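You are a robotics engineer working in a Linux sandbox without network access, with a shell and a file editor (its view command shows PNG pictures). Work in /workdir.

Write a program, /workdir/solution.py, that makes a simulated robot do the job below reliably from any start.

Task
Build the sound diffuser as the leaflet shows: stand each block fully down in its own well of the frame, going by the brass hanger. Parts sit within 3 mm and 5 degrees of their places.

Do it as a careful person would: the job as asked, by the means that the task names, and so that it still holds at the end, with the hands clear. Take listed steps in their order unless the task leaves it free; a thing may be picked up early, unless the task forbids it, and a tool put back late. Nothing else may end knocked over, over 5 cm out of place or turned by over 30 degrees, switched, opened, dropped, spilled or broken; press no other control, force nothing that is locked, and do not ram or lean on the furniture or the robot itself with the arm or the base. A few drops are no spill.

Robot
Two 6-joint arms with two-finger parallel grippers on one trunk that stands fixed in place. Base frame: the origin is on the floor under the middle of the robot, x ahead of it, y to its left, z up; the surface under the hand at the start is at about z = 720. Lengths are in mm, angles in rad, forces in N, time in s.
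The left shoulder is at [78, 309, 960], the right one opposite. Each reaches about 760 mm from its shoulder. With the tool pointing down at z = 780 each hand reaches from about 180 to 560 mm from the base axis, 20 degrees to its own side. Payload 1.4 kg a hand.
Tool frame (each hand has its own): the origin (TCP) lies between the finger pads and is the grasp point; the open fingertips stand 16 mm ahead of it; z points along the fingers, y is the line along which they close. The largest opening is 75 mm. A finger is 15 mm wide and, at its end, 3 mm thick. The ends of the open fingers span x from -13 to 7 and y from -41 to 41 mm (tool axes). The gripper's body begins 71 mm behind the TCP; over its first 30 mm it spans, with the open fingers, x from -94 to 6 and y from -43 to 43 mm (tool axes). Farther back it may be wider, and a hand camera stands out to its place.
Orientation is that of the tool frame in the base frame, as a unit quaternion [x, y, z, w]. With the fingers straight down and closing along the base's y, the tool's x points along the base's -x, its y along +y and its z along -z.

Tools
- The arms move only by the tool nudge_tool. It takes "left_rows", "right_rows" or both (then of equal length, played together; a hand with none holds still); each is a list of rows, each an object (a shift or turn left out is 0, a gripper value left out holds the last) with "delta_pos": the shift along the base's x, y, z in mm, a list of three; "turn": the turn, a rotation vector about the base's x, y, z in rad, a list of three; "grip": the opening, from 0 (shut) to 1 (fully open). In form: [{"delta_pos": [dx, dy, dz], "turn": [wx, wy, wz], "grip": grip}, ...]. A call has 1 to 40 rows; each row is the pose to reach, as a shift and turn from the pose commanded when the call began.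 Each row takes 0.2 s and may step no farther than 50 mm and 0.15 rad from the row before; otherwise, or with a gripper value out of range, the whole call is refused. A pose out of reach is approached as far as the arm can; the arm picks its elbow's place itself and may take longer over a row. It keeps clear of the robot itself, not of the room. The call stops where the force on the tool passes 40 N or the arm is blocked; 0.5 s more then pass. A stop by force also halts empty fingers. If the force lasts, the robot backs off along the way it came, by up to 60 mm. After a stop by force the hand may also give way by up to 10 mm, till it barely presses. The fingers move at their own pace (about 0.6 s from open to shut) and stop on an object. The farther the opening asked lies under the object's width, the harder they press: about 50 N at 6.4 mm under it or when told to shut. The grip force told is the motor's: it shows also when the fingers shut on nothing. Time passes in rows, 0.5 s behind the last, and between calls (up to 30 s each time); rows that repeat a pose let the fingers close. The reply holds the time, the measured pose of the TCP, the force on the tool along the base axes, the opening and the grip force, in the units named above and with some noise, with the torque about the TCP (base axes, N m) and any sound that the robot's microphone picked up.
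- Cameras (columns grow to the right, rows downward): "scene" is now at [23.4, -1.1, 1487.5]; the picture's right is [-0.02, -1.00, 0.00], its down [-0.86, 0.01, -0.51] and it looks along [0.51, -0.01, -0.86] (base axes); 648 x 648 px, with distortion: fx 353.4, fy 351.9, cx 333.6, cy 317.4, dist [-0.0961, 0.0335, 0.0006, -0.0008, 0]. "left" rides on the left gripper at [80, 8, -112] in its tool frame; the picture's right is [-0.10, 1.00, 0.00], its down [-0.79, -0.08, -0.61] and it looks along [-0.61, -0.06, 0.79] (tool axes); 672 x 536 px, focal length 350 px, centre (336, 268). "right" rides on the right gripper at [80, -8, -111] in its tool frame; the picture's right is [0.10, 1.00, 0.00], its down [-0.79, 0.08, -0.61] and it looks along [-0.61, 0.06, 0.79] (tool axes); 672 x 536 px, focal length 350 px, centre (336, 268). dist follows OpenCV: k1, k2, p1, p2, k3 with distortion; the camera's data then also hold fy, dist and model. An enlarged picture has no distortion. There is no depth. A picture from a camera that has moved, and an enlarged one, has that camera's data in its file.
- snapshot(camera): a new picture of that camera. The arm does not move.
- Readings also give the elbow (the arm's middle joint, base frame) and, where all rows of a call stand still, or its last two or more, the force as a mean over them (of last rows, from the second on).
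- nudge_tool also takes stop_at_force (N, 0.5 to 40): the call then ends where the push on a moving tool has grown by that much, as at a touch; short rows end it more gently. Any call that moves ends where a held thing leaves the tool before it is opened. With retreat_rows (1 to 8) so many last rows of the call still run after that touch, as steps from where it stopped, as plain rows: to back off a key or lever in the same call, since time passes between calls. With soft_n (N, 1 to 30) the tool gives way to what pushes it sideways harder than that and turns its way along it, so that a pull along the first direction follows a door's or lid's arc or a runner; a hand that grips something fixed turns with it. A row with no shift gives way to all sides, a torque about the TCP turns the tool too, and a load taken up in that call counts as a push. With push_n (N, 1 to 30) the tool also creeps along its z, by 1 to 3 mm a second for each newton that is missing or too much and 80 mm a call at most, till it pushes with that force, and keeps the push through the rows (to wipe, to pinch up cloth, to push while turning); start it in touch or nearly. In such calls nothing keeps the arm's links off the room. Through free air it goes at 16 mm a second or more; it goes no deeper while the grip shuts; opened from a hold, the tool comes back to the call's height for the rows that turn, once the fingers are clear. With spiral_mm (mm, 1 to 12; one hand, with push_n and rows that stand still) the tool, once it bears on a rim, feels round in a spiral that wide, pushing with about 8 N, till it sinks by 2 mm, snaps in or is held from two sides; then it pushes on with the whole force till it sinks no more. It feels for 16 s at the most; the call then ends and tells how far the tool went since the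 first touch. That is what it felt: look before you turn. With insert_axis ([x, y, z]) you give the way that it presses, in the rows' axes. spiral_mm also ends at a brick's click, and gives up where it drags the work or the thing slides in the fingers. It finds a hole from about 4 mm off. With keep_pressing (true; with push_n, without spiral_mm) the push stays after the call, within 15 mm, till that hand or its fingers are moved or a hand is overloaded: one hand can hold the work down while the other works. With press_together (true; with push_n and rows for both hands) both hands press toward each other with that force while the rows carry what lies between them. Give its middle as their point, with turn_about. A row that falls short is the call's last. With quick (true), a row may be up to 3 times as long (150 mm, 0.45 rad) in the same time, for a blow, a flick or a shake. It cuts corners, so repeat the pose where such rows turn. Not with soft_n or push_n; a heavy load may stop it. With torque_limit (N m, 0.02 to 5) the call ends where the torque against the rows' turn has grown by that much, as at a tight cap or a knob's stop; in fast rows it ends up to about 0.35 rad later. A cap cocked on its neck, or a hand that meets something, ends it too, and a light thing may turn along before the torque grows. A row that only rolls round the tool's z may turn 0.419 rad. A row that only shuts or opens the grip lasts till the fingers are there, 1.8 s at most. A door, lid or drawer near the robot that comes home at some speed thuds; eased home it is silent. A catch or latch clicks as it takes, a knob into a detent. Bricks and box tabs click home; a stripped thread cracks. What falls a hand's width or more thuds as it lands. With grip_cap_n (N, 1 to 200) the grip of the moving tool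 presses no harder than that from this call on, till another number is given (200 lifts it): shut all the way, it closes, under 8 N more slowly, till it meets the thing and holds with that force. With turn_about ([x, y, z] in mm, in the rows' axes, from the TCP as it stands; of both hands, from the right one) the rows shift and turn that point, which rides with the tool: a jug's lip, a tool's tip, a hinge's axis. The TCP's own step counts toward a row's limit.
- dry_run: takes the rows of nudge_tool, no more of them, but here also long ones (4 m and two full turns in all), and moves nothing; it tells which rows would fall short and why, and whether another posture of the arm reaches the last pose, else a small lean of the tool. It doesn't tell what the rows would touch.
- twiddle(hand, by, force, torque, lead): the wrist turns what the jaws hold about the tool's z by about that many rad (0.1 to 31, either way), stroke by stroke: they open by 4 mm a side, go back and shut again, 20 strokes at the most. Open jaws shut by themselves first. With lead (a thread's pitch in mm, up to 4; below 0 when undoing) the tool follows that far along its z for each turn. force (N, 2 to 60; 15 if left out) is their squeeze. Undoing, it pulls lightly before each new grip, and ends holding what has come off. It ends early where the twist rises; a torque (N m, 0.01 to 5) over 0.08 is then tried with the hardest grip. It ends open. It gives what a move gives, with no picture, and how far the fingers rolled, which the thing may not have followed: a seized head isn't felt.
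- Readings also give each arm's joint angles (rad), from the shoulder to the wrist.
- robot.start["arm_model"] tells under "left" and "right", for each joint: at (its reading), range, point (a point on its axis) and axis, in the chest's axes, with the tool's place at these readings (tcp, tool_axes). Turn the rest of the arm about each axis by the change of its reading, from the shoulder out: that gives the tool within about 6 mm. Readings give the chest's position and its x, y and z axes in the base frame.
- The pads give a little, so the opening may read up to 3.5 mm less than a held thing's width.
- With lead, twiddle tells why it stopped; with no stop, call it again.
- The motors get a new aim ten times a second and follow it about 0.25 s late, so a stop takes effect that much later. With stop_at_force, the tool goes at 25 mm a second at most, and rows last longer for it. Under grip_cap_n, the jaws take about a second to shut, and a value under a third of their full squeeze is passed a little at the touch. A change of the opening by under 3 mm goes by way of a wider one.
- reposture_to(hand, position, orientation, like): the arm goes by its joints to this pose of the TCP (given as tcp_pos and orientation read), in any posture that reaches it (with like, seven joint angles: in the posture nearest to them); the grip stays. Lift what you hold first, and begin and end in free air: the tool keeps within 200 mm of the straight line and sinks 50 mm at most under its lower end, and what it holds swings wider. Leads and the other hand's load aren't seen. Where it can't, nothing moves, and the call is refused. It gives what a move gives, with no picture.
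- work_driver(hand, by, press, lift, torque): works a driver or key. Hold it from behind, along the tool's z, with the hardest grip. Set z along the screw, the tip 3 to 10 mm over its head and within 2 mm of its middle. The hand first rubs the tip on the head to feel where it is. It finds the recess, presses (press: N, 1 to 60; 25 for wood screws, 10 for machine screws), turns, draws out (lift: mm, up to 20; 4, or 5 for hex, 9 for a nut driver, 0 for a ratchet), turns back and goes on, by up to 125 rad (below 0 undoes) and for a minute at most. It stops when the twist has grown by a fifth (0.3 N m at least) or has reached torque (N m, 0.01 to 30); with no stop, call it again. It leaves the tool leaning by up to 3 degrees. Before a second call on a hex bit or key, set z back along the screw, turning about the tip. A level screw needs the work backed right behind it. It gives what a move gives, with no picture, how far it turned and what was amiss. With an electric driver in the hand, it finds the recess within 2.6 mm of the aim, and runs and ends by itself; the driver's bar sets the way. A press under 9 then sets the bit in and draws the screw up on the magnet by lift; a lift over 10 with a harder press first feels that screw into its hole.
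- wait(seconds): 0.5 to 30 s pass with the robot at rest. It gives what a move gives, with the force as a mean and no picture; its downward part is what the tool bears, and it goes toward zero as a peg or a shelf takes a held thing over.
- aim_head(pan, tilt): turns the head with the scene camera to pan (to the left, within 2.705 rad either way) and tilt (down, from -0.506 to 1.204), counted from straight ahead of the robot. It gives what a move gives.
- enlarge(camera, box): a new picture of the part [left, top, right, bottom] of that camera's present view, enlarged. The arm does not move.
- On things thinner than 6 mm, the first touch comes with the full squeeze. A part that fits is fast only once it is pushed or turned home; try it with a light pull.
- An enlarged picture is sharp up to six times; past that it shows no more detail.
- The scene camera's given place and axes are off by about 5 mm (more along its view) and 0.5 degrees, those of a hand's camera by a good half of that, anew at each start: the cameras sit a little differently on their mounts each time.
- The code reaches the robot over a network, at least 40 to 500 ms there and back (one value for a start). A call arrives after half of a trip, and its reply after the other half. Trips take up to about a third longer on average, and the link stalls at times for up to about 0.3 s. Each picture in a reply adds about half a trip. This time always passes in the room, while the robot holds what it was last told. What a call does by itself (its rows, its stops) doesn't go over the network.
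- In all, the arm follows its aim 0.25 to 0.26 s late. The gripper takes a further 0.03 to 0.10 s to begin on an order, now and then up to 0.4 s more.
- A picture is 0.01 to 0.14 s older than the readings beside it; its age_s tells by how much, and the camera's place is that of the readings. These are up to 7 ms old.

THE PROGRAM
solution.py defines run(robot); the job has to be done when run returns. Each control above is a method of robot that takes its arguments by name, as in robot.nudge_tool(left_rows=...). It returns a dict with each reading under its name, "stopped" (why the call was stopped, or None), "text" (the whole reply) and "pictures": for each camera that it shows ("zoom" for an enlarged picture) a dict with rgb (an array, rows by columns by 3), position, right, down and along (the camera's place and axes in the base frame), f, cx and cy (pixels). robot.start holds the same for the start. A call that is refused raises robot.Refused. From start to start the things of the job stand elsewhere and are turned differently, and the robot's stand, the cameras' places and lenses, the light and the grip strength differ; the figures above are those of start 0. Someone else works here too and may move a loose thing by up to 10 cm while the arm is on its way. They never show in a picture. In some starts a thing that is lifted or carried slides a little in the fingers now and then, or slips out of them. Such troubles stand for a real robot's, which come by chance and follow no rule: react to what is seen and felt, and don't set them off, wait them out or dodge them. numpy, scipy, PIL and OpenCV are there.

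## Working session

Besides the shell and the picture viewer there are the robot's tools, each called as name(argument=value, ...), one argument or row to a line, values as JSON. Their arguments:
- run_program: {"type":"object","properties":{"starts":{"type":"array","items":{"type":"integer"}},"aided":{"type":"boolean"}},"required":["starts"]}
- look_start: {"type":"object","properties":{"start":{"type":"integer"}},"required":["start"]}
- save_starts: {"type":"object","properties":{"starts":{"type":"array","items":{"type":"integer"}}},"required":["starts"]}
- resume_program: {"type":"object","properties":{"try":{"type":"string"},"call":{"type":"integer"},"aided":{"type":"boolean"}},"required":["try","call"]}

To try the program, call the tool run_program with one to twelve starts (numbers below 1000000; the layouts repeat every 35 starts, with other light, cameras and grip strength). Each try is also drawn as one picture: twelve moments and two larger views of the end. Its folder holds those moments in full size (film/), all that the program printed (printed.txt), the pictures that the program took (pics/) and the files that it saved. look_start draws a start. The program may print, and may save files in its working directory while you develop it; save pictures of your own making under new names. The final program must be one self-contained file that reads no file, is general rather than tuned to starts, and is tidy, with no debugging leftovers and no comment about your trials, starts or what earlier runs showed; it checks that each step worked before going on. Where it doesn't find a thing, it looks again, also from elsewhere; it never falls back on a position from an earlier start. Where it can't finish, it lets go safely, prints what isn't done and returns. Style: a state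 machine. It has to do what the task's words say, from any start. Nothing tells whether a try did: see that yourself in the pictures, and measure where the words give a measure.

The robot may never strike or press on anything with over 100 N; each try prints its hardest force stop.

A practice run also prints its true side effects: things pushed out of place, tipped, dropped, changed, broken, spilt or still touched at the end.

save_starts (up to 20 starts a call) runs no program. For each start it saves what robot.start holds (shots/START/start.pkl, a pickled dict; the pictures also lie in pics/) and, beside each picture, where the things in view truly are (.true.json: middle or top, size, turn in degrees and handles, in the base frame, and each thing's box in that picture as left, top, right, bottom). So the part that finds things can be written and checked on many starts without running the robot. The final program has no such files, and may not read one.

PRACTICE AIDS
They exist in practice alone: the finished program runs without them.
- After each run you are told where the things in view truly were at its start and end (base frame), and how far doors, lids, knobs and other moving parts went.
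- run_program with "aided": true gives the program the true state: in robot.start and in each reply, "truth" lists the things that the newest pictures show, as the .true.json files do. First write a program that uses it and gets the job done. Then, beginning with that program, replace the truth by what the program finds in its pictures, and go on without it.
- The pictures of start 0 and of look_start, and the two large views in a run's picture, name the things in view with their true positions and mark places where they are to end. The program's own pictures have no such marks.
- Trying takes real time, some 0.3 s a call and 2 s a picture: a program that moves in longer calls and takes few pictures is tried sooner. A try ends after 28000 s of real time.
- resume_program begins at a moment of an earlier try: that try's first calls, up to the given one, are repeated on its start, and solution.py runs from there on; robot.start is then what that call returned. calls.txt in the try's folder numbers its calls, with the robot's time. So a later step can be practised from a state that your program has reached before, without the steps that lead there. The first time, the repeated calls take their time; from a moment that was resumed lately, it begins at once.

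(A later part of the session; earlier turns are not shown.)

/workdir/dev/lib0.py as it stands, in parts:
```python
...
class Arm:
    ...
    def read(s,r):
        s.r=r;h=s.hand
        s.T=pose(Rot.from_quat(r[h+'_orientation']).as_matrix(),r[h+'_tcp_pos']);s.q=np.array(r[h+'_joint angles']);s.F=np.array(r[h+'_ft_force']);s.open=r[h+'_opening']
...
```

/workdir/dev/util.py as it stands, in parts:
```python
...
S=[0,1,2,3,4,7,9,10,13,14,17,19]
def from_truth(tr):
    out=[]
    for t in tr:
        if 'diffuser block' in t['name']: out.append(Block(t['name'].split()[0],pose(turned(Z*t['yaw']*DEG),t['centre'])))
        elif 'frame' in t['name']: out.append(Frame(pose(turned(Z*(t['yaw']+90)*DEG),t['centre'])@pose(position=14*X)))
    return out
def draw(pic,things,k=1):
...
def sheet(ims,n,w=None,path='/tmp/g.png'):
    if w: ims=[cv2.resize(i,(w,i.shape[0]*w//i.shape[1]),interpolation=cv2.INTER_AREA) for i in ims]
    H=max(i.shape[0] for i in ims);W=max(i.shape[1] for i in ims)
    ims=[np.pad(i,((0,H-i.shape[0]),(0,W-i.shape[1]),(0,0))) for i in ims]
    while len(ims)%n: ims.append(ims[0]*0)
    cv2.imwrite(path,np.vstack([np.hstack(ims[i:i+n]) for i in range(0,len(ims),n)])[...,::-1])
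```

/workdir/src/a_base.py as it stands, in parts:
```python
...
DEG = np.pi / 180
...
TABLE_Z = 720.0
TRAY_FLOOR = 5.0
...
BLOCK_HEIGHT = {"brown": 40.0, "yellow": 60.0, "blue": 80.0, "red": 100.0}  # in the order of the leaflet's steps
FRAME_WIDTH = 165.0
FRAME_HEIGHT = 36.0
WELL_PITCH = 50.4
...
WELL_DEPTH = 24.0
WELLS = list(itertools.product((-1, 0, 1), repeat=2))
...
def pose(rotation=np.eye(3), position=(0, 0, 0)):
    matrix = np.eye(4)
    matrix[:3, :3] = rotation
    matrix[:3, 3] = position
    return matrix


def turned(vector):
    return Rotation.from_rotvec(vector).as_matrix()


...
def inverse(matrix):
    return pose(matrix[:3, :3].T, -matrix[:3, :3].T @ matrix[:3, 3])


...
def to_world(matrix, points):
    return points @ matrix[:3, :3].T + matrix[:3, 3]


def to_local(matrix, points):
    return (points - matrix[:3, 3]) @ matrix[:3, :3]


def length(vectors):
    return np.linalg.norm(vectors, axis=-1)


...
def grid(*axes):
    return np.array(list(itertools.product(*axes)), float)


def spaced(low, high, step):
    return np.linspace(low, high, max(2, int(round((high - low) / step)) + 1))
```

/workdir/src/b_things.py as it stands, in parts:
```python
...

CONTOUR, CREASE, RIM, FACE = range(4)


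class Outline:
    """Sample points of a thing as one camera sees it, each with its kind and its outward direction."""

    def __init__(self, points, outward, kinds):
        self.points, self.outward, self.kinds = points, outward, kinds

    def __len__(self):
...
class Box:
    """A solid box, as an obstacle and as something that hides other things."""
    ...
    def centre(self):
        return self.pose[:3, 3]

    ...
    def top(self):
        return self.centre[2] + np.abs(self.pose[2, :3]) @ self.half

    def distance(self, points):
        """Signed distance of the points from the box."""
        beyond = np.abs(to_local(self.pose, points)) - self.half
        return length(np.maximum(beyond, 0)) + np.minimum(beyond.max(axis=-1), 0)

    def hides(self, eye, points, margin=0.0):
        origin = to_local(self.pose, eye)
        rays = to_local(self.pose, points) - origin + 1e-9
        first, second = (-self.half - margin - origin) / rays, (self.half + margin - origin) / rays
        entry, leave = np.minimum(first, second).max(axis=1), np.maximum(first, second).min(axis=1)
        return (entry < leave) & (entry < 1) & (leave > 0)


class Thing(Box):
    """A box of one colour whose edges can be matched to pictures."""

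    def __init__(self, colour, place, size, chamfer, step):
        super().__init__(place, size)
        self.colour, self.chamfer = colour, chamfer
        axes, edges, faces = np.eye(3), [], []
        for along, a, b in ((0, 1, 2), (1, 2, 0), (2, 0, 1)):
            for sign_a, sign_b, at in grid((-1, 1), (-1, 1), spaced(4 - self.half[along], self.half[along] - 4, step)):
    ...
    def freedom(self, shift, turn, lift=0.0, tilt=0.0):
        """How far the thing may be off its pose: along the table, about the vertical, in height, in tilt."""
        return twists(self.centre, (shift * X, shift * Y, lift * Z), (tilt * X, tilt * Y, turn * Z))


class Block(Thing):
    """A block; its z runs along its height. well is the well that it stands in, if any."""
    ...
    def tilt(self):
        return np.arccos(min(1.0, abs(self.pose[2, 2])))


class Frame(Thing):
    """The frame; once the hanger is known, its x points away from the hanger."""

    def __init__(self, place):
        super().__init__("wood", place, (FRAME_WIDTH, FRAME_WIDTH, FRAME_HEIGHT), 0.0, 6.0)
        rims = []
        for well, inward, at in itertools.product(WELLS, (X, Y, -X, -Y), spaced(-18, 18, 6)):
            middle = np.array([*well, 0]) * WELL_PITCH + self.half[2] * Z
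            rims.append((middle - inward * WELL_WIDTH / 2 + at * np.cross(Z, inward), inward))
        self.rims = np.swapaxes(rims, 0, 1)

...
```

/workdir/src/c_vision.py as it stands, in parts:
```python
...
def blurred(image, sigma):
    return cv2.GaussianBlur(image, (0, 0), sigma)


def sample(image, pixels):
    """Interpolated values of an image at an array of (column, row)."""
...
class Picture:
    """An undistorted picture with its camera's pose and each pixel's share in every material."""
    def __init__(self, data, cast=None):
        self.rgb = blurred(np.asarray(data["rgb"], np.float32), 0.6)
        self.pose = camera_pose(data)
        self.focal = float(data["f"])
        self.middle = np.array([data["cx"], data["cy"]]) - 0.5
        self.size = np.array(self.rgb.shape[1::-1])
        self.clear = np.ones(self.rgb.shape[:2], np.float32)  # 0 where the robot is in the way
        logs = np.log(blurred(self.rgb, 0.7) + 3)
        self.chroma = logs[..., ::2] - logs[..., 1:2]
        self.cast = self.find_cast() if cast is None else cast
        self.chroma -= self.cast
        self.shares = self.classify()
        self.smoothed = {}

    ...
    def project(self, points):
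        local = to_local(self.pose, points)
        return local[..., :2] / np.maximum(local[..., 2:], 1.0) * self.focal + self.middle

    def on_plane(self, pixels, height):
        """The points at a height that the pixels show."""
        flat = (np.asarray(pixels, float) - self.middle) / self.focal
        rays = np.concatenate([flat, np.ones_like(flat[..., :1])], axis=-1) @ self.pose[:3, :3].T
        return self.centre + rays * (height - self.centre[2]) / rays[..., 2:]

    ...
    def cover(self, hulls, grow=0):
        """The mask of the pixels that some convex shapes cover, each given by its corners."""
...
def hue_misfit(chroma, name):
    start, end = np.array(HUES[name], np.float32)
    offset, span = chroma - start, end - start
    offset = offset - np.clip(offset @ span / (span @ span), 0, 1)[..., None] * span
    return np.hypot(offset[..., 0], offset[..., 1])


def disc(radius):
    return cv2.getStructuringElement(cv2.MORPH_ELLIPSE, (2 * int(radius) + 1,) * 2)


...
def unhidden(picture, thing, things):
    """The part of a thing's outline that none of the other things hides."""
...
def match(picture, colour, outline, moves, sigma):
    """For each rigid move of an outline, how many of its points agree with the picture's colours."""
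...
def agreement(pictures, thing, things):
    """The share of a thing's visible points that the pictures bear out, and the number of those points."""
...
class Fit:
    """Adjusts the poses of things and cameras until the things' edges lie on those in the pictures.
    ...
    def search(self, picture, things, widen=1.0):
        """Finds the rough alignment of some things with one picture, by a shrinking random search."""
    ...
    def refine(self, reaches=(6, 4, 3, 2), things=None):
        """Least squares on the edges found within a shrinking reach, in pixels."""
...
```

View /tmp/g.png

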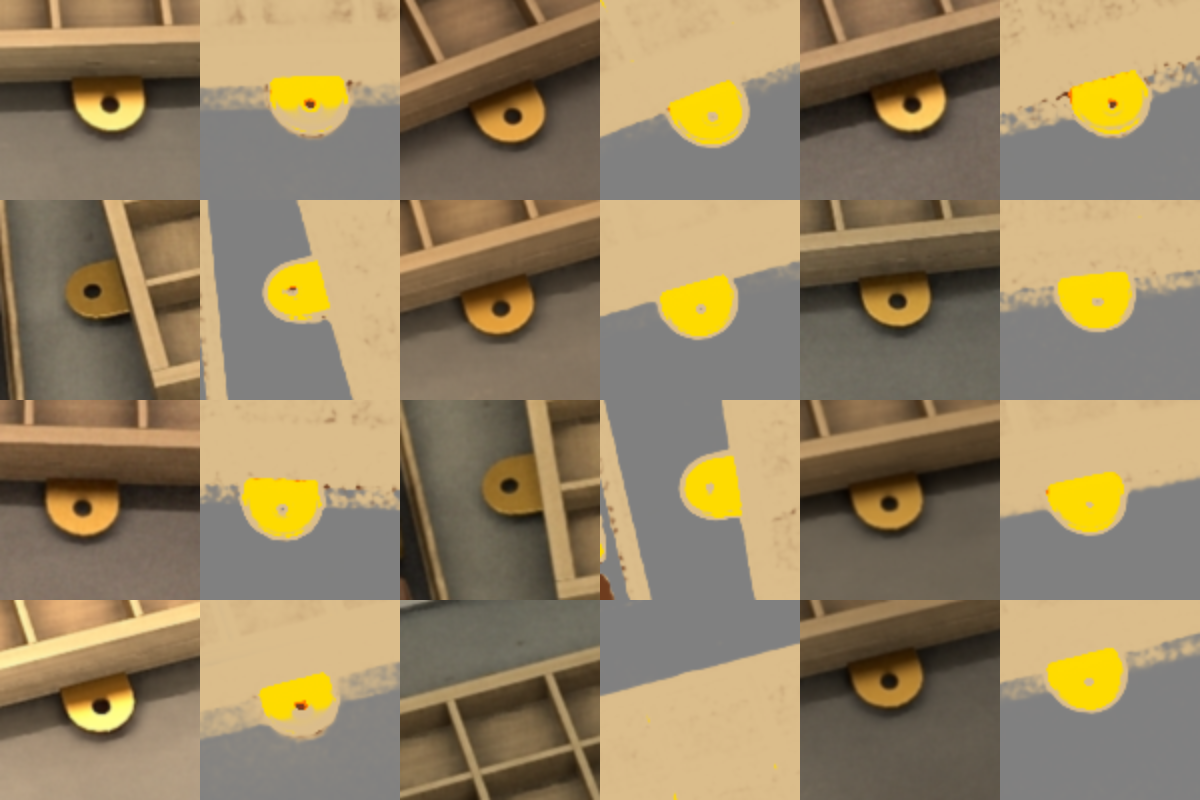

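```bash
cd /workdir && cat > src/e_scene.py <<'E'


# ---------------------------------------------------------------- finding the things

def joined(tiles, focal):
    """One picture's data from several enlarged parts of the same view."""
    maps = []
    for tile in tiles:
        scale = focal / tile["f"]
        maps.append(np.c_[scale * np.eye(2), scale * (0.5 - np.array([tile["cx"], tile["cy"]]))])
    low = np.min([warp[:, 2] for warp in maps], axis=0)
    high = np.max([warp @ (*tile["rgb"].shape[1::-1], 1) for warp, tile in zip(maps, tiles)], axis=0)
    total = 0
    for warp, tile in zip(maps, tiles):
        weight = np.outer(*(np.bartlett(count) for count in tile["rgb"].shape[:2]))[..., None]
        layers = np.dstack([tile["rgb"] * weight, weight]).astype(np.float32)
        total += cv2.warpAffine(layers, warp - np.outer(low, Z), tuple((high - low).astype(int)))
    return dict(tiles[0], rgb=total[..., :3] / (total[..., 3:] + 1e-9), f=focal, cx=0.5 - low[0], cy=0.5 - low[1],
                clear=cv2.erode((total[..., 3] > 0).astype(np.float32), disc(2)))


def blobs(mask, closing, opening):
    """The outer contours of a mask, once gaps and thin parts of the given radii are gone."""
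    mask = cv2.morphologyEx(mask.astype(np.uint8), cv2.MORPH_CLOSE, disc(closing))
    mask = cv2.morphologyEx(mask, cv2.MORPH_OPEN, disc(opening))
    return cv2.findContours(mask, cv2.RETR_EXTERNAL, cv2.CHAIN_APPROX_NONE)[0]


def read_plan(picture):
    """The colour for each well, from the leaflet's view from above; None if the picture doesn't show that."""
    colours = [colour for colour, count in BLOCK_COUNT.items() for _ in range(count)]
    inked = blurred((length(picture.chroma) > 0.3).astype(np.float32), 1)
    cells = np.array(WELLS)[:, None] * WELL_PITCH + grid(*[spaced(-12, 12, 6)] * 2)
    corners = np.float32([(1, 1), (-1, 1), (-1, -1), (1, -1)]) * FRAME_WIDTH / 2
    best = None, 0.2
    for contour in blobs(inked > 0.5, 2, 12):
        hull = cv2.convexHull(contour, clockwise=True)
        quad = cv2.approxPolyDP(hull, 0.05 * cv2.arcLength(hull, True), True)
        if len(quad) != 4 or cv2.contourArea(contour) < 0.9 * cv2.contourArea(hull):
            continue
        quad = cv2.convexHull(cv2.approxPolyN(hull.astype(np.float32), 4), clockwise=True)
        maps = [cv2.getPerspectiveTransform(np.roll(corners, turn, axis=0), quad) for turn in range(4)]
        tabs = [sample(inked, cv2.perspectiveTransform(HANGER[None, :, :2], warp)).mean() for warp in maps]
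        if max(tabs) < 0.3 + sorted(tabs)[-2]:
            continue
        chroma = sample(picture.chroma, cv2.perspectiveTransform(cells, maps[int(np.argmax(tabs))]))
        misfit = np.array([hue_misfit(chroma, colour).mean(axis=1) for colour in colours]).T
        rows, columns = linear_sum_assignment(misfit)
        worst = (misfit[rows, columns] / 2 + length(chroma.std(axis=1))).max()
        if worst < best[1]:
            best = {well: colours[column] for well, column in zip(WELLS, columns)}, worst
    return best[0]


def sweep(picture, thing, things, places, radius, step):
    """Slides a thing around each of some poses; gives the pose that suits the picture best for each, best first."""
    shifts = grid(spaced(-radius, radius, step), spaced(-radius, radius, step), [0])
    moves = np.array([pose(position=shift) for shift in shifts])
    found = []
    for thing.pose in places:
        outline = unhidden(picture, thing, things)
        if len(outline) > 10:
            sigma = max(2, int(0.5 * step * picture.scale(thing.centre)))
            scores = match(picture, thing.colour, outline, moves, sigma) / (len(outline) + 30)
            found.append((scores.max(), moves[scores.argmax()] @ thing.pose))
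    return [place for _, place in sorted(found, key=lambda entry: -entry[0])]


class Scene:
    """What is known of the frame and the blocks."""

    def __init__(self):
        self.frame = None
        self.blocks = []

    @property
    def things(self):
        return [self.frame] * (self.frame is not None) + self.blocks

    @property
    def seated(self):
        return [block for block in self.blocks if block.well]

    @property
    def loose(self):
        return [block for block in self.blocks if not block.well]

    def block_in(self, well):
        return next((block for block in self.blocks if block.well == well), None)

    def missing(self):
        return [colour for colour, count in BLOCK_COUNT.items()
                if sum(block.colour == colour for block in self.blocks) < count]

    def freedoms(self, shift=1.5, turn=0.7 * DEG):
        """How far each thing may be off its pose; the frame carries the blocks that stand in it."""
        return ([([self.frame, *self.seated], self.frame.freedom(shift, turn))]
                + [([block], block.leeway()) for block in self.blocks])

    def move_frame(self, place):
        move = place @ inverse(self.frame.pose)
        for thing in (self.frame, *self.seated):
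            thing.pose = move @ thing.pose

    def fit_frame(self, picture):
        """Settles the frame on the nearest edges and tells how well it suits them."""
        fit = Fit([picture], self.things, [([self.frame, *self.seated], self.frame.freedom(4, 3 * DEG))])
        fit.search(picture, [self.frame, *self.seated])
        fit.refine(things=[self.frame])
        share, count = agreement([picture], self.frame, self.things)
        return share * count / (count + 10)

    def find_frame(self, picture):
        """Finds the frame where it was, or else anywhere; its turn is kept as near as may be to the old one."""
        known = self.frame and self.frame.pose
        if self.frame and self.fit_frame(picture) > 0.55:
            return True
        probe = Frame(pose(position=(TABLE_Z + FRAME_HEIGHT / 2) * Z))
        before = probe.pose if known is None else known
        self.frame = self.frame or Frame(before)
        wood = picture.shares["wood"] * picture.clear
        detail = blurred(np.abs(cv2.Laplacian(picture.rgb[..., 1], -1)) * cv2.erode(wood, disc(3)), 40)
        best = before, 0.4
        for _ in range(5):
            pixel = cv2.minMaxLoc(detail)[3]
            cv2.circle(detail, pixel, 110, 0, -1)
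            middle = picture.on_plane(pixel, before[2, 3])
            places = [pose(turned(yaw * DEG * Z) @ before[:3, :3], middle) for yaw in range(-45, 45, 5)]
            for place in sweep(picture, probe, [], places, 60, 3)[:2]:
                self.move_frame(place)
                share = self.fit_frame(picture)
                if share > best[1]:
                    best = self.frame.pose, share
            if best[1] > 0.7:
                break
        self.move_frame(best[0])
        if best[0] is before and known is None:
            self.frame = None
        return best[0] is not before

    def hanger_signs(self, picture):
        """For each side of the frame, how much of a hanger's place is in view and how much of that is brass."""
        brass = picture.shares["yellow"] + picture.shares["wood"] * (picture.rgb[..., 0] > 240)
        signs = []
        for turn in QUARTER_TURNS:
            points = to_world(self.frame.pose @ turn, HANGER)
            pixels = picture.project(points)
            seen = sample(picture.clear, pixels) > 0.99
            for thing in self.things:
                seen &= ~thing.hides(picture.centre, points, 2)
            signs.append((seen.mean(), sample(brass, pixels)[seen].sum() / (seen.sum() + 3)))
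        return np.array(signs)

    def find_blocks(self, picture):
        """Keeps the blocks that the picture bears out or cannot show, and looks for the others."""
        unseen = []
        for block in sorted(self.blocks, key=lambda block: length(block.centre - picture.centre)):
            Fit([picture], self.things, [([block], block.leeway())]).refine(things=[block])
            share, count = agreement([picture], block, self.things)
            if count < 20:
                unseen += [block] * (not block.well)
            elif share < (0.35 if block.well else 0.6):
                self.blocks.remove(block)
        self.blocks = [block for block in self.blocks if block not in unseen]
        for stances, enough in ((FLAT_STANCES, 0.75), (FLAT_STANCES, 0.7), (FLAT_STANCES + [TILTED_STANCES], 0.5)):
            for colour, pixel in self.unexplained(picture):
                if colour in self.missing():
                    self.add_block(picture, colour, pixel, stances, enough)
        for block in unseen:
            if block.colour in self.missing():
                self.blocks.append(block)
        for block in self.blocks:
            block.well = self.frame.well_of(block)

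    def unexplained(self, picture):
        """The colour and the middle of each patch that could be a missing block, the nearest first."""
        scale = picture.scale(self.frame.centre)
        patches = []
        for colour in self.missing():
            known = picture.cover([block.corners() for block in self.blocks if block.colour == colour], 2)
            mask = (picture.shares[colour] * picture.clear > 0.5) & ~known
            for contour in blobs(mask, 2 * scale, 4 * scale):
                pixel = contour[:, 0].mean(axis=0)
                point = picture.on_plane(pixel, TABLE_Z + 30)
                if WORK_AREA.distance(point) < 0 and 300 < cv2.contourArea(contour) / picture.scale(point) ** 2 < 16000:
                    patches.append((length(point - picture.centre), colour, pixel))
        return [patch[1:] for patch in sorted(patches, key=lambda patch: patch[0])]

    def add_block(self, picture, colour, pixel, stances, enough):
        """Tries a block in each stance on each support at a pixel, and keeps the best if it is good enough."""
        block = Block(colour, np.eye(4))
        things = [*self.things, block]
        floors = [TABLE_Z + TRAY_FLOOR / 2]
        if self.frame.distance(picture.on_plane(pixel, self.frame.top() + 30) - 30 * Z) < 20:
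            floors += [self.frame.top() - WELL_DEPTH, self.frame.top()]
        best = None, enough
        for floor, (rank, rotations) in itertools.product(floors, enumerate(stances)):
            places = [pose(turn, picture.on_plane(pixel, floor + np.abs(turn[2]) @ block.half)) for turn in rotations]
            tilted = rotations is TILTED_STANCES
            for block.pose in sweep(picture, block, things, places, 16 if tilted else 40, 4)[:8 if tilted else 2]:
                fit = Fit([picture], things, [([block], 2 * block.leeway())])
                if tilted:
                    fit.search(picture, [block])
                fit.refine(things=[block])
                share, count = agreement([picture], block, things)
                share = share * count / (count + 4) - 0.03 * rank ** 2 - 0.3 * self.overlaps(block)
                if share > best[1]:
                    best = block.pose, share
        if best[0] is not None:
            block.pose = best[0]
            self.blocks.append(block)

    def overlaps(self, block):
        """Whether a block reaches into another thing, or floats or sinks beside the frame."""
        if self.frame.well_of(block):
            return self.block_in(self.frame.well_of(block)) is not None
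        core = to_world(block.pose, grid(*[(-0.7, 0, 0.7)] * 3) * block.half)
        floats = block.bottom() > TABLE_Z + 10 and block.is_flat() and self.frame.distance(block.centre) > 52
        sunk = abs(block.bottom() - self.frame.top() + WELL_DEPTH) < 3 and block.is_flat()
        return floats or sunk or any(thing.distance(core).min() < -2 for thing in self.things)
E
python3 - <<'E'
import re
p='/workdir/src/a_base.py';s=open(p).read()
s=s.replace('FRAME_WIDTH = 165.0','BLOCK_COUNT = {"brown": 2, "yellow": 3, "blue": 2, "red": 2}\nFRAME_WIDTH = 165.0')
open(p,'w').write(s)
p='/workdir/src/b_things.py';s=open(p).read()
s=s.replace('''CONTOUR, CREASE, RIM, FACE = range(4)
''','''CONTOUR, CREASE, RIM, FACE = range(4)
QUARTER_TURNS = [pose(turned(quarter * 90 * DEG * Z)) for quarter in range(4)]
FLAT_STANCES = [[turned(yaw * DEG * Z) for yaw in range(0, 90, 10)],
                [turned(yaw * DEG * Z) @ turned(90 * DEG * Y) for yaw in range(0, 180, 10)]]
TILTED_STANCES = Rotation.random(400, random_state=0).as_matrix()
# Points of the hanger around its hole, in the frame's axes.
HANGER = np.array([(-FRAME_WIDTH / 2 - 13 + x, y, 2 - FRAME_HEIGHT / 2)
                   for x, y in grid(spaced(-12, 9, 3), spaced(-12, 12, 3)) if 6 < np.hypot(x, y) < 13])
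''')
s=s.replace('''    def distance(self, points):''','''    def bottom(self):
        return 2 * self.centre[2] - self.top()

    def distance(self, points):''')
s=s.replace('''class Thing(Box):''','''WORK_AREA = Box(pose(position=(470, 0, TABLE_Z)), (620, 1400, 400))


class Thing(Box):''')
s=s.replace('''        return np.arccos(min(1.0, abs(self.pose[2, 2])))
''','''        return np.arccos(min(1.0, abs(self.pose[2, 2])))

    def is_flat(self):
        return np.abs(self.pose[2, :3]).max() > np.cos(2 * DEG)

    def leeway(self):
        """How far the block may be off its pose, as it stands."""
        if self.well:
            return self.freedom(0.5, 0.8 * DEG, 2.0, 0.5 * DEG)
        if self.is_flat() and self.bottom() < TABLE_Z + 10:
            return self.freedom(2.0, 2 * DEG, 2.0)
        return self.freedom(5.0, 5 * DEG, 7.0, 5 * DEG)
''')
s+='''
    def well_of(self, block):
        """The well that a block's lower end is in, if any."""
        foot = to_local(self.pose, block.centre - np.sign(block.pose[2, 2]) * block.half[2] * block.pose[:3, 2])
        well = tuple(int(index) for index in np.round(foot[:2] / WELL_PITCH))
        inside = np.abs(foot[:2] - WELL_PITCH * np.array(well)).max() < 3.5 and foot[2] < self.half[2] - 4
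        return well if inside and well in WELLS and block.tilt() < 10 * DEG else None
'''
open(p,'w').write(s)
p='/workdir/src/c_vision.py';s=open(p).read()
s=s.replace('self.clear = np.ones(self.rgb.shape[:2], np.float32)  # 0 where the robot is in the way','self.clear = data.get("clear", np.ones(self.rgb.shape[:2], np.float32))  # 0 where the room isn\'t seen')
open(p,'w').write(s)
E
cat > dev/t8.py <<'E'
exec(open('/workdir/dev/util.py').read())
ims=[]
for s in [int(a) for a in sys.argv[1:]] or S:
    d=pickle.load(open(f'runs/005_start{s}/log.pkl','rb'));t0=time.time()
    th=from_truth(d['truth']);p=Picture(joined(d['tiles'],950));t1=time.time()
    sc=Scene();ok=sc.find_frame(p);t2=time.time()
    sc.find_blocks(p);t3=time.time()
    plan=read_plan(p);plan2=read_plan(Picture(d['leaf'],p.cast))
    fm=lambda q:q and ''.join(q[w][0] if q[w]!='brown' else 'n' for w in WELLS[::-1])
    print(s,ok,'%.1f %.1f %.1f'%(t1-t0,t2-t1,t3-t2),sc.missing(),fm(plan),fm(plan2),sc.hanger_signs(p).T.round(2).tolist())
    print('   ',[(t.colour[:2],int(min(length(t.centre-u.centre) for u in th if u.colour==t.colour)),round(float(agreement([p],t,sc.things)[0]),2),int(t.bottom()),int(np.arccos(min(1,abs(t.pose[2,2])))/DEG)) for t in sc.things])
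    ims.append(draw(p,sc.things))
sheet(ims[:6],2,900)
E
python3 dev/t8.py
```

```text
0 True 0.3 1.9 1.7 [] None None [[1.0, 0.58, 0.0, 1.0], [0.77, 0.0, 0.0, 0.0]]
    [('wo', 4, 0.98, 720, 0), ('ye', 4, 0.95, 716, 0), ('br', 8, 0.99, 718, 0), ('ye', 7, 0.97, 716, 0), ('ye', 7, 1.0, 719, 0), ('br', 5, 0.94, 719, 0), ('bl', 7, 0.96, 717, 0), ('re', 10, 0.98, 715, 0), ('re', 8, 0.96, 718, 0), ('bl', 6, 0.99, 718, 0)]
1 True 0.3 1.9 2.6 [] None None [[1.0, 0.49, 0.0, 1.0], [0.82, 0.0, 0.0, 0.0]]
    [('wo', 11, 0.83, 720, 0), ('ye', 7, 0.96, 716, 0), ('ye', 8, 0.98, 716, 0), ('br', 8, 0.87, 720, 0), ('br', 9, 0.99, 717, 0), ('ye', 9, 1.0, 719, 0), ('re', 12, 1.0, 715, 0), ('bl', 11, 0.99, 719, 0), ('re', 14, 0.83, 720, 0), ('bl', 9, 0.76, 720, 0)]
2 True 0.3 1.9 1.9 [] rybnbyyrn None [[1.0, 0.49, 0.0, 1.0], [0.89, 0.0, 0.0, 0.0]]
    [('wo', 5, 0.99, 720, 0), ('br', 5, 1.0, 719, 0), ('ye', 6, 0.78, 717, 0), ('ye', 6, 0.98, 720, 0), ('ye', 7, 0.99, 719, 0), ('br', 3, 0.95, 719, 0), ('bl', 9, 0.99, 721, 0), ('re', 6, 0.88, 720, 0), ('re', 5, 1.0, 720, 0), ('bl', 6, 0.92, 719, 0)]
3 True 0.4 1.9 2.1 [] None rybnbyyrn [[1.0, 0.58, 0.0, 1.0], [0.0, 0.0, 0.0, 0.87]]
    [('wo', 4, 0.99, 720, 0), ('br', 2, 0.99, 721, 0), ('br', 7, 0.97, 718, 0), ('ye', 8, 0.96, 719, 0), ('ye', 10, 0.97, 719, 0), ('ye', 8, 1.0, 719, 0), ('bl', 5, 0.96, 721, 0), ('re', 9, 0.97, 720, 0), ('re', 6, 0.93, 720, 0), ('bl', 8, 1.0, 718, 0)]
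4 True 0.3 1.9 1.8 [] None None [[1.0, 0.71, 0.0, 1.0], [0.92, 0.0, 0.0, 0.0]]
    [('wo', 5, 1.0, 720, 0), ('br', 2, 1.0, 719, 0), ('ye', 5, 0.95, 716, 0), ('br', 6, 1.0, 719, 0), ('ye', 4, 0.98, 720, 0), ('ye', 5, 0.98, 720, 0), ('bl', 6, 0.99, 721, 0), ('re', 4, 0.98, 721, 0), ('re', 5, 0.96, 721, 0), ('bl', 3, 0.82, 717, 0)]
7 True 0.3 1.8 1.8 [] None None [[1.0, 0.49, 0.0, 1.0], [0.85, 0.0, 0.0, 0.0]]
    [('wo', 2, 0.93, 720, 0), ('br', 2, 0.91, 721, 0), ('ye', 5, 0.95, 715, 0), ('ye', 7, 1.0, 719, 0), ('ye', 3, 0.83, 718, 0), ('br', 6, 0.98, 719, 0), ('bl', 8, 0.96, 718, 0), ('re', 6, 0.95, 718, 0), ('re', 5, 0.96, 720, 0), ('bl', 6, 0.82, 719, 0)]
9 True 0.3 1.8 2.4 [] None None [[1.0, 0.71, 0.0, 1.0], [0.93, 0.0, 0.0, 0.0]]
    [('wo', 9, 1.0, 720, 0), ('ye', 9, 0.83, 721, 0), ('br', 11, 0.97, 722, 0), ('ye', 12, 0.97, 720, 0), ('ye', 10, 0.99, 723, 0), ('re', 8, 0.98, 725, 0), ('bl', 6, 0.93, 721, 0), ('re', 10, 0.96, 723, 0), ('bl', 13, 0.97, 722, 0), ('br', 7, 0.73, 724, 0)]
10 True 0.3 1.8 2.1 [] None rybnbyyrn [[1.0, 0.71, 0.0, 1.0], [0.0, 0.0, 0.0, 0.92]]
    [('wo', 8, 1.0, 720, 0), ('ye', 7, 0.97, 717, 0), ('br', 8, 0.88, 722, 0), ('ye', 9, 0.98, 718, 0), ('ye', 9, 1.0, 722, 0), ('bl', 7, 0.99, 723, 0), ('re', 12, 0.99, 721, 0), ('br', 9, 0.99, 720, 0), ('re', 9, 0.98, 721, 0), ('bl', 12, 0.98, 718, 0)]
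13 True 0.3 1.8 1.8 [] None None [[1.0, 0.49, 0.0, 1.0], [0.92, 0.0, 0.0, 0.0]]
    [('wo', 7, 1.0, 720, 0), ('br', 5, 0.94, 720, 0), ('ye', 5, 0.88, 719, 0), ('ye', 5, 0.97, 719, 0), ('br', 5, 1.0, 719, 0), ('ye', 7, 0.97, 721, 0), ('bl', 7, 0.99, 718, 0), ('re', 6, 0.95, 720, 0), ('bl', 7, 0.94, 719, 0), ('re', 7, 0.95, 721, 0)]
14 True 0.3 1.8 1.9 [] None rybnbyyrn [[1.0, 0.58, 0.0, 1.0], [0.76, 0.0, 0.0, 0.0]]
    [('wo', 5, 0.95, 719, 0), ('br', 3, 0.98, 718, 0), ('br', 3, 0.95, 718, 0), ('ye', 5, 0.97, 719, 0), ('ye', 7, 0.98, 717, 0), ('ye', 6, 1.0, 718, 0), ('bl', 6, 0.86, 720, 0), ('re', 6, 0.91, 719, 0), ('bl', 6, 0.98, 718, 0), ('re', 7, 0.99, 718, 0)]
17 True 0.3 1.8 2.8 [] None None [[1.0, 0.71, 0.0, 1.0], [0.0, 0.0, 0.0, 0.0]]
    [('wo', 3, 1.0, 719, 0), ('ye', 7, 0.88, 721, 0), ('br', 5, 0.99, 723, 0), ('ye', 3, 0.96, 720, 0), ('ye', 6, 0.99, 724, 0), ('bl', 7, 0.94, 724, 0), ('re', 5, 0.97, 725, 0), ('re', 1, 0.99, 723, 0), ('bl', 1, 0.96, 719, 0), ('br', 3, 0.64, 721, 0)]
19 True 0.3 1.8 1.8 [] None rybnbyyrn [[1.0, 0.58, 0.0, 1.0], [0.94, 0.0, 0.0, 0.0]]
    [('wo', 12, 1.0, 720, 0), ('br', 10, 0.99, 719, 0), ('ye', 11, 0.93, 717, 0), ('ye', 11, 0.96, 717, 0), ('ye', 15, 1.0, 721, 0), ('br', 12, 0.99, 722, 0), ('bl', 14, 0.94, 722, 0), ('re', 14, 0.98, 721, 0), ('bl', 15, 0.83, 720, 0), ('re', 15, 0.99, 722, 0)]
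```

```bash
cd /workdir && cat > dev/v3.py <<'E'
exec(open('/workdir/dev/util.py').read())
ims=[]
for s in S[:6]+[14,17]:
    d=pickle.load(open(f'runs/005_start{s}/log.pkl','rb'))
    p=Picture(d['leaf'],Picture(d['tiles'][1]).cast)
    inked = blurred((length(p.chroma) > 0.3).astype(np.float32), 1)
    im=p.rgb.astype('uint8').copy();B=blobs(inked>.5,2,12)
    c=max(B,key=lambda c:(4000<cv2.contourArea(c)<16000)*cv2.contourArea(c)/cv2.contourArea(cv2.approxPolyN(cv2.convexHull(c).astype('float32'),4))-0.3*(c[:,0,1].mean()>500))
    cv2.drawContours(im,B,-1,(0,255,0),1)
    u,v=c[:,0].mean(0).astype(int)
    hull=cv2.convexHull(c);print(s,len(cv2.approxPolyDP(hull, 0.05 * cv2.arcLength(hull, True), True)),cv2.contourArea(c)/cv2.contourArea(hull),cv2.approxPolyN(hull.astype('float32'),4).tolist())
    for a in (im,np.dstack([length(p.chroma)*300]*3).clip(0,255)): ims.append(cv2.resize(np.pad(a,((90,90),(90,90),(0,0)))[v:v+180,u:u+180].astype('uint8'),None,fx=1.7,fy=1.7))
sheet(ims,4)
E
python3 dev/v3.py
```

```text
0 4 0.9664434879642914 [[[216.06666564941406, 259.8761901855469], [175.61537170410156, 335.0], [99.46817779541016, 299.64593505859375], [130.03460693359375, 235.29559326171875]]]
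1 4 0.9686964647251207 [[[230.4754180908203, 258.59893798828125], [199.18487548828125, 335.6218566894531], [116.50607299804688, 304.26092529296875], [140.47897338867188, 237.66952514648438]]]
2 4 0.9655746437608204 [[[281.0611267089844, 290.537109375], [260.2088317871094, 380.2021179199219], [168.98265075683594, 358.0867004394531], [184.1422576904297, 282.2886962890625]]]
3 4 0.9657740128432846 [[[153.11538696289062, 246.53846740722656], [131.09091186523438, 334.6363220214844], [43.882118225097656, 312.1308898925781], [56.10851287841797, 236.32720947265625]]]
4 4 0.9699601593625498 [[[162.1152801513672, 236.80162048339844], [137.53659057617188, 314.6341552734375], [51.35036087036133, 293.08758544921875], [69.9105453491211, 227.09584045410156]]]
7 4 0.9665203481883788 [[[232.3898162841797, 263.7457580566406], [199.69769287109375, 346.5658874511719], [116.9189224243164, 318.97296142578125], [142.1809844970703, 249.50225830078125]]]
14 4 0.9628065309210112 [[[561.752197265625, 378.77838134765625], [479.09625244140625, 394.673828125], [465.7631530761719, 301.34210205078125], [554.17626953125, 280.2913818359375]]]
17 4 0.965919827237144 [[[213.6129913330078, 210.56719970703125], [197.7586212158203, 299.3517150878906], [104.75, 280.75], [115.36094665527344, 206.47337341308594]]]
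```

View /tmp/g.png

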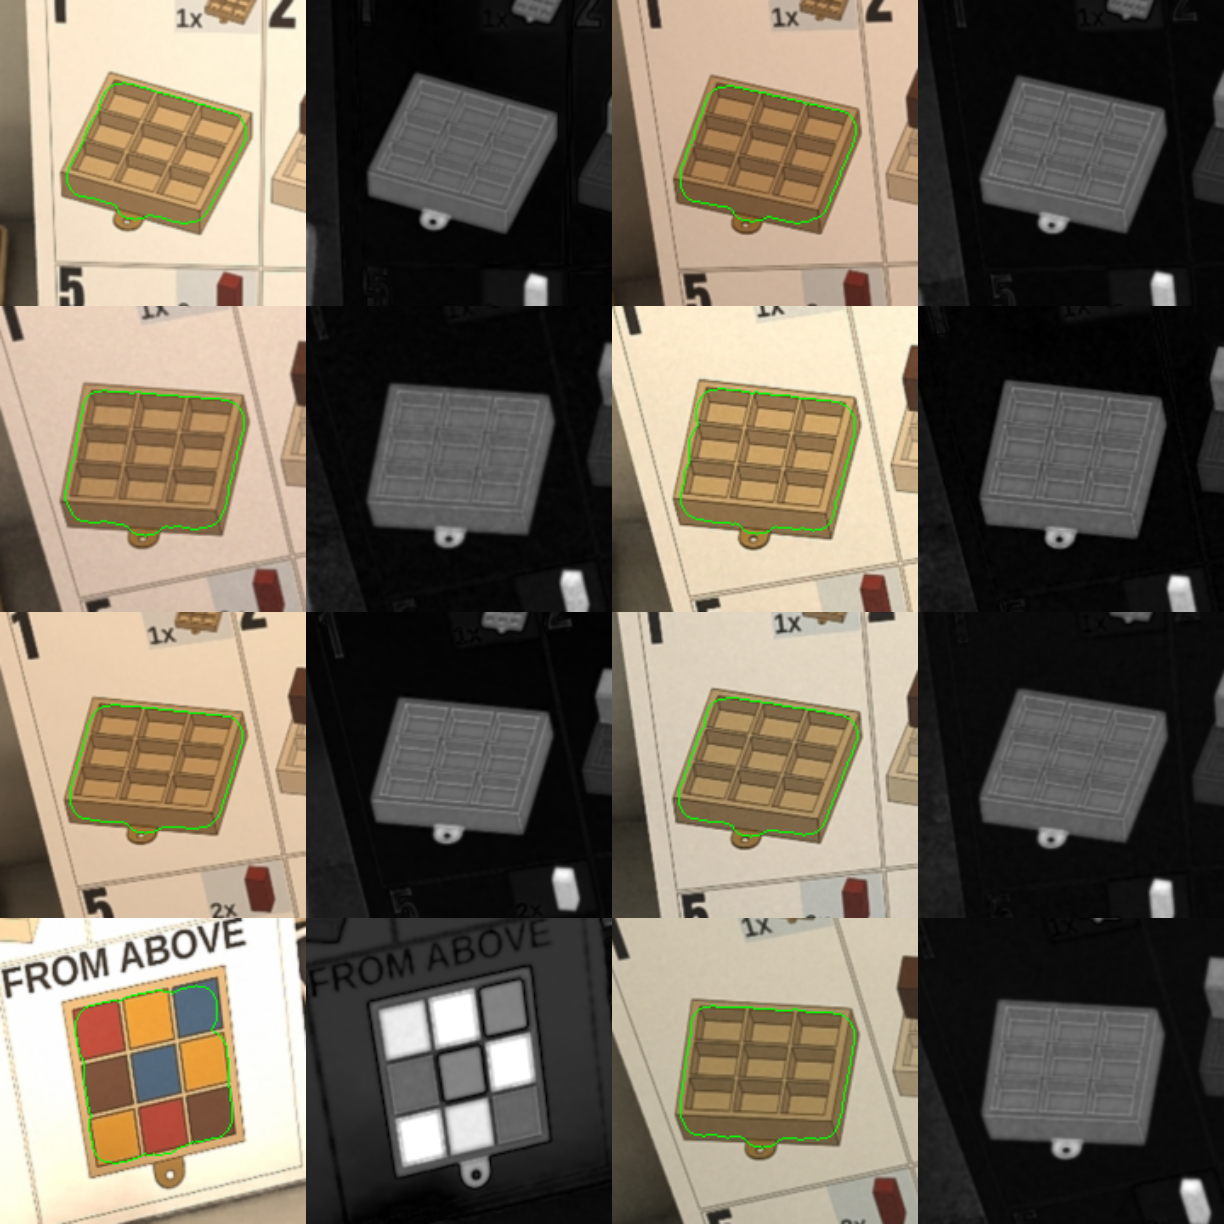

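```bash
cd /workdir && python3 - <<'E'
p='/workdir/src/e_scene.py';s=open(p).read()
a=s.index('def read_plan');b=s.index('def sweep')
s=s[:a]+'''def read_plan(picture):
    """The colour for each well, from the leaflet's view from above; None if the picture doesn't show that."""
    colours = [colour for colour, count in BLOCK_COUNT.items() for _ in range(count)]
    paper = cv2.morphologyEx(blurred(picture.rgb, 1.5), cv2.MORPH_CLOSE, np.ones((161, 161), np.uint8))
    inked = (picture.rgb < 0.7 * paper).any(axis=2)
    cells = np.array(WELLS)[:, None] * WELL_PITCH + grid(*[spaced(-10, 10, 5)] * 2)
    corners = np.float32([(1, 1), (-1, 1), (-1, -1), (1, -1)]) * FRAME_WIDTH / 2
    best = None, 0.18
    for contour in blobs(inked, 0, 12):
        quad = cv2.convexHull(cv2.approxPolyN(contour.astype(np.float32), 4), clockwise=True)
        if len(quad) != 4 or cv2.contourArea(contour) < 0.9 * cv2.contourArea(quad):
            continue
        maps = [cv2.getPerspectiveTransform(np.roll(corners, turn, axis=0), quad) for turn in range(4)]
        tabs = [-sample(picture.chroma[..., 1], cv2.perspectiveTransform(HANGER[None, :, :2], warp)).mean()
                for warp in maps]
        chroma = sample(picture.chroma, cv2.perspectiveTransform(cells, maps[int(np.argmax(tabs))]))
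        misfit = np.array([hue_misfit(chroma, colour).mean(axis=1) for colour in colours]).T
        rows, columns = linear_sum_assignment(misfit)
        worst = (misfit[rows, columns] / 2 + length(chroma.std(axis=1))).max()
        DBG.append((round(float(worst),2),np.round(tabs,2).tolist(),(misfit.argmin(1)==np.array([colours.index(colours[c]) for c in columns])).sum()))
        if worst < best[1] and max(tabs) > 0.12 + sorted(tabs)[-2]:
            best = {well: colours[column] for well, column in zip(WELLS, columns)}, worst
    return best[0]


'''+s[b:]
open(p,'w').write(s)
E
cat > dev/t9.py <<'E'
exec(open('/workdir/dev/util.py').read())
fm=lambda q:q and ''.join(q[w][0] if q[w]!='brown' else 'n' for w in WELLS[::-1])
for s in S:
    d=pickle.load(open(f'runs/005_start{s}/log.pkl','rb'))
    p=Picture(joined(d['tiles'],950))
    for q in (p,Picture(d['leaf'],p.cast)):
        DBG=[];print(s,fm(read_plan(q)),[(a,np.array(b),int(c)) for a,b,c in sorted(DBG)[:2]])
E
python3 dev/t9.py
```

```text
0 rybnbyyrn [(0.08, array([ 0.14, -0.02, -0.01, -0.02]), 9), (0.32, array([ 0.11,  0.11, -0.  ,  0.12]), 2)]
0 None [(0.12, array([ 0.11, -0.02, -0.01, -0.02]), 9), (0.34, array([0.03, 0.26, 0.2 , 0.27]), 2)]
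1 rybnbyyrn [(0.16, array([-0.  ,  0.16,  0.01, -0.  ]), 9), (0.79, array([ 0.06,  0.09, -0.05,  0.1 ]), 4)]
1 None [(0.23, array([-0.  ,  0.16,  0.01, -0.  ]), 9), (0.31, array([-0.01, -0.01,  0.  ,  0.06]), 2)]
2 rybnbyyrn [(0.08, array([-0.  ,  0.17, -0.01, -0.  ]), 9), (0.38, array([-0.04, -0.01, -0.11,  0.01]), 2)]
2 rybnbyyrn [(0.1, array([-0.  ,  0.14, -0.  ,  0.01]), 9), (0.33, array([0.24, 0.  , 0.21, 0.02]), 2)]
3 rybnbyyrn [(0.06, array([-0.  ,  0.26, -0.01, -0.01]), 9), (0.29, array([ 0.1 , -0.01, -0.  ,  0.07]), 2)]
3 rybnbyyrn [(0.08, array([-0.  ,  0.16, -0.01, -0.  ]), 9), (0.32, array([-0.01,  0.05, -0.  ,  0.05]), 2)]
4 rybnbyyrn [(0.12, array([-0.02,  0.19, -0.02, -0.01]), 9), (0.35, array([ 0.02,  0.22,  0.02, -0.01]), 2)]
4 rybnbyyrn [(0.07, array([-0.02,  0.16, -0.02, -0.01]), 9), (0.31, array([ 0.07, -0.01,  0.04,  0.01]), 2)]
7 rybnbyyrn [(0.13, array([-0.01,  0.17, -0.02, -0.02]), 9), (0.28, array([0.1 , 0.12, 0.  , 0.1 ]), 2)]
7 rybnbyyrn [(0.08, array([-0.02,  0.15, -0.02, -0.01]), 9), (0.35, array([-0.02, -0.05, -0.  ,  0.03]), 2)]
9 rybnbyyrn [(0.17, array([-0.  ,  0.18, -0.  ,  0.  ]), 9), (0.34, array([0.  , 0.19, 0.  , 0.01]), 2)]
9 rybnbyyrn [(0.12, array([ 0.14, -0.  ,  0.01, -0.  ]), 9), (0.34, array([ 0.28, -0.  ,  0.22,  0.01]), 2)]
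10 rybnbyyrn [(0.09, array([-0.02,  0.12, -0.02, -0.01]), 9), (0.37, array([-0.04, -0.  , -0.14, -0.01]), 2)]
10 rybnbyyrn [(0.07, array([-0.02,  0.14, -0.02, -0.01]), 9), (0.34, array([ 0.  ,  0.19,  0.  , -0.01]), 2)]
13 rybnbyyrn [(0.13, array([-0.01,  0.19, -0.  ,  0.  ]), 9), (0.34, array([ 0.24, -0.  ,  0.24,  0.  ]), 2)]
13 rybnbyyrn [(0.08, array([-0.01,  0.15, -0.  ,  0.  ]), 9), (0.34, array([ 0.  , -0.  ,  0.22,  0.  ]), 2)]
14 rybnbyyrn [(0.05, array([-0.15,  0.17, -0.15, -0.14]), 9), (0.37, array([ 0.08, -0.01, -0.15,  0.01]), 2)]
14 rybnbyyrn [(0.06, array([-0.15,  0.15, -0.15, -0.14]), 9), (0.35, array([-0.03, -0.16, -0.16, -0.16]), 2)]
17 rybnbyyrn [(0.06, array([-0.  ,  0.19, -0.01,  0.  ]), 9), (0.33, array([0.3 , 0.01, 0.23, 0.02]), 2)]
17 rybnbyyrn [(0.08, array([-0.01,  0.15, -0.01,  0.  ]), 9), (0.31, array([0.01, 0.  , 0.06, 0.  ]), 2)]
19 rybnbyyrn [(0.07, array([-0.01,  0.17,  0.  ,  0.  ]), 9), (0.38, array([-0.04, -0.01, -0.11, -0.01]), 2)]
19 rybnbyyrn [(0.09, array([-0.  ,  0.15,  0.  ,  0.  ]), 9), (0.36, array([ 0.09, -0.  , -0.  , -0.  ]), 2)]
```

```bash
cd /workdir && cat > dev/v3.py <<'E'
exec(open('/workdir/dev/util.py').read())
ims=[]
for s in S:
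    d=pickle.load(open(f'runs/005_start{s}/log.pkl','rb'))
    picture=p=Picture(d['leaf'],Picture(d['tiles'][1]).cast)
    paper = cv2.morphologyEx(blurred(picture.rgb, 1.5), cv2.MORPH_CLOSE, np.ones((161, 161), np.uint8))
    inked = (picture.rgb < 0.7 * paper).any(axis=2)
    B=blobs(inked,0,12)
    c=max(B,key=lambda c:(4000<cv2.contourArea(c)<16000)*cv2.contourArea(c)/cv2.contourArea(cv2.approxPolyN(cv2.convexHull(c).astype('float32'),4))-0.3*(c[:,0,1].mean()>500)-0.3*(c[:,0,0].mean()<350))
    quad = cv2.convexHull(cv2.approxPolyN(c.astype(np.float32), 4), clockwise=True)
    H=cv2.getPerspectiveTransform(quad,np.float32([(1,1),(1,-1),(-1,-1),(-1,1)])*82.5+130)
    for a in (p.rgb,np.dstack([inked*255.]*3)):
        im=cv2.warpPerspective(a.astype('uint8'),H,(260,260));cv2.rectangle(im,(47,47),(212,212),(0,255,0));ims.append(im)
sheet(ims,6)
E
python3 dev/v3.py
```

```text
(no output)
```

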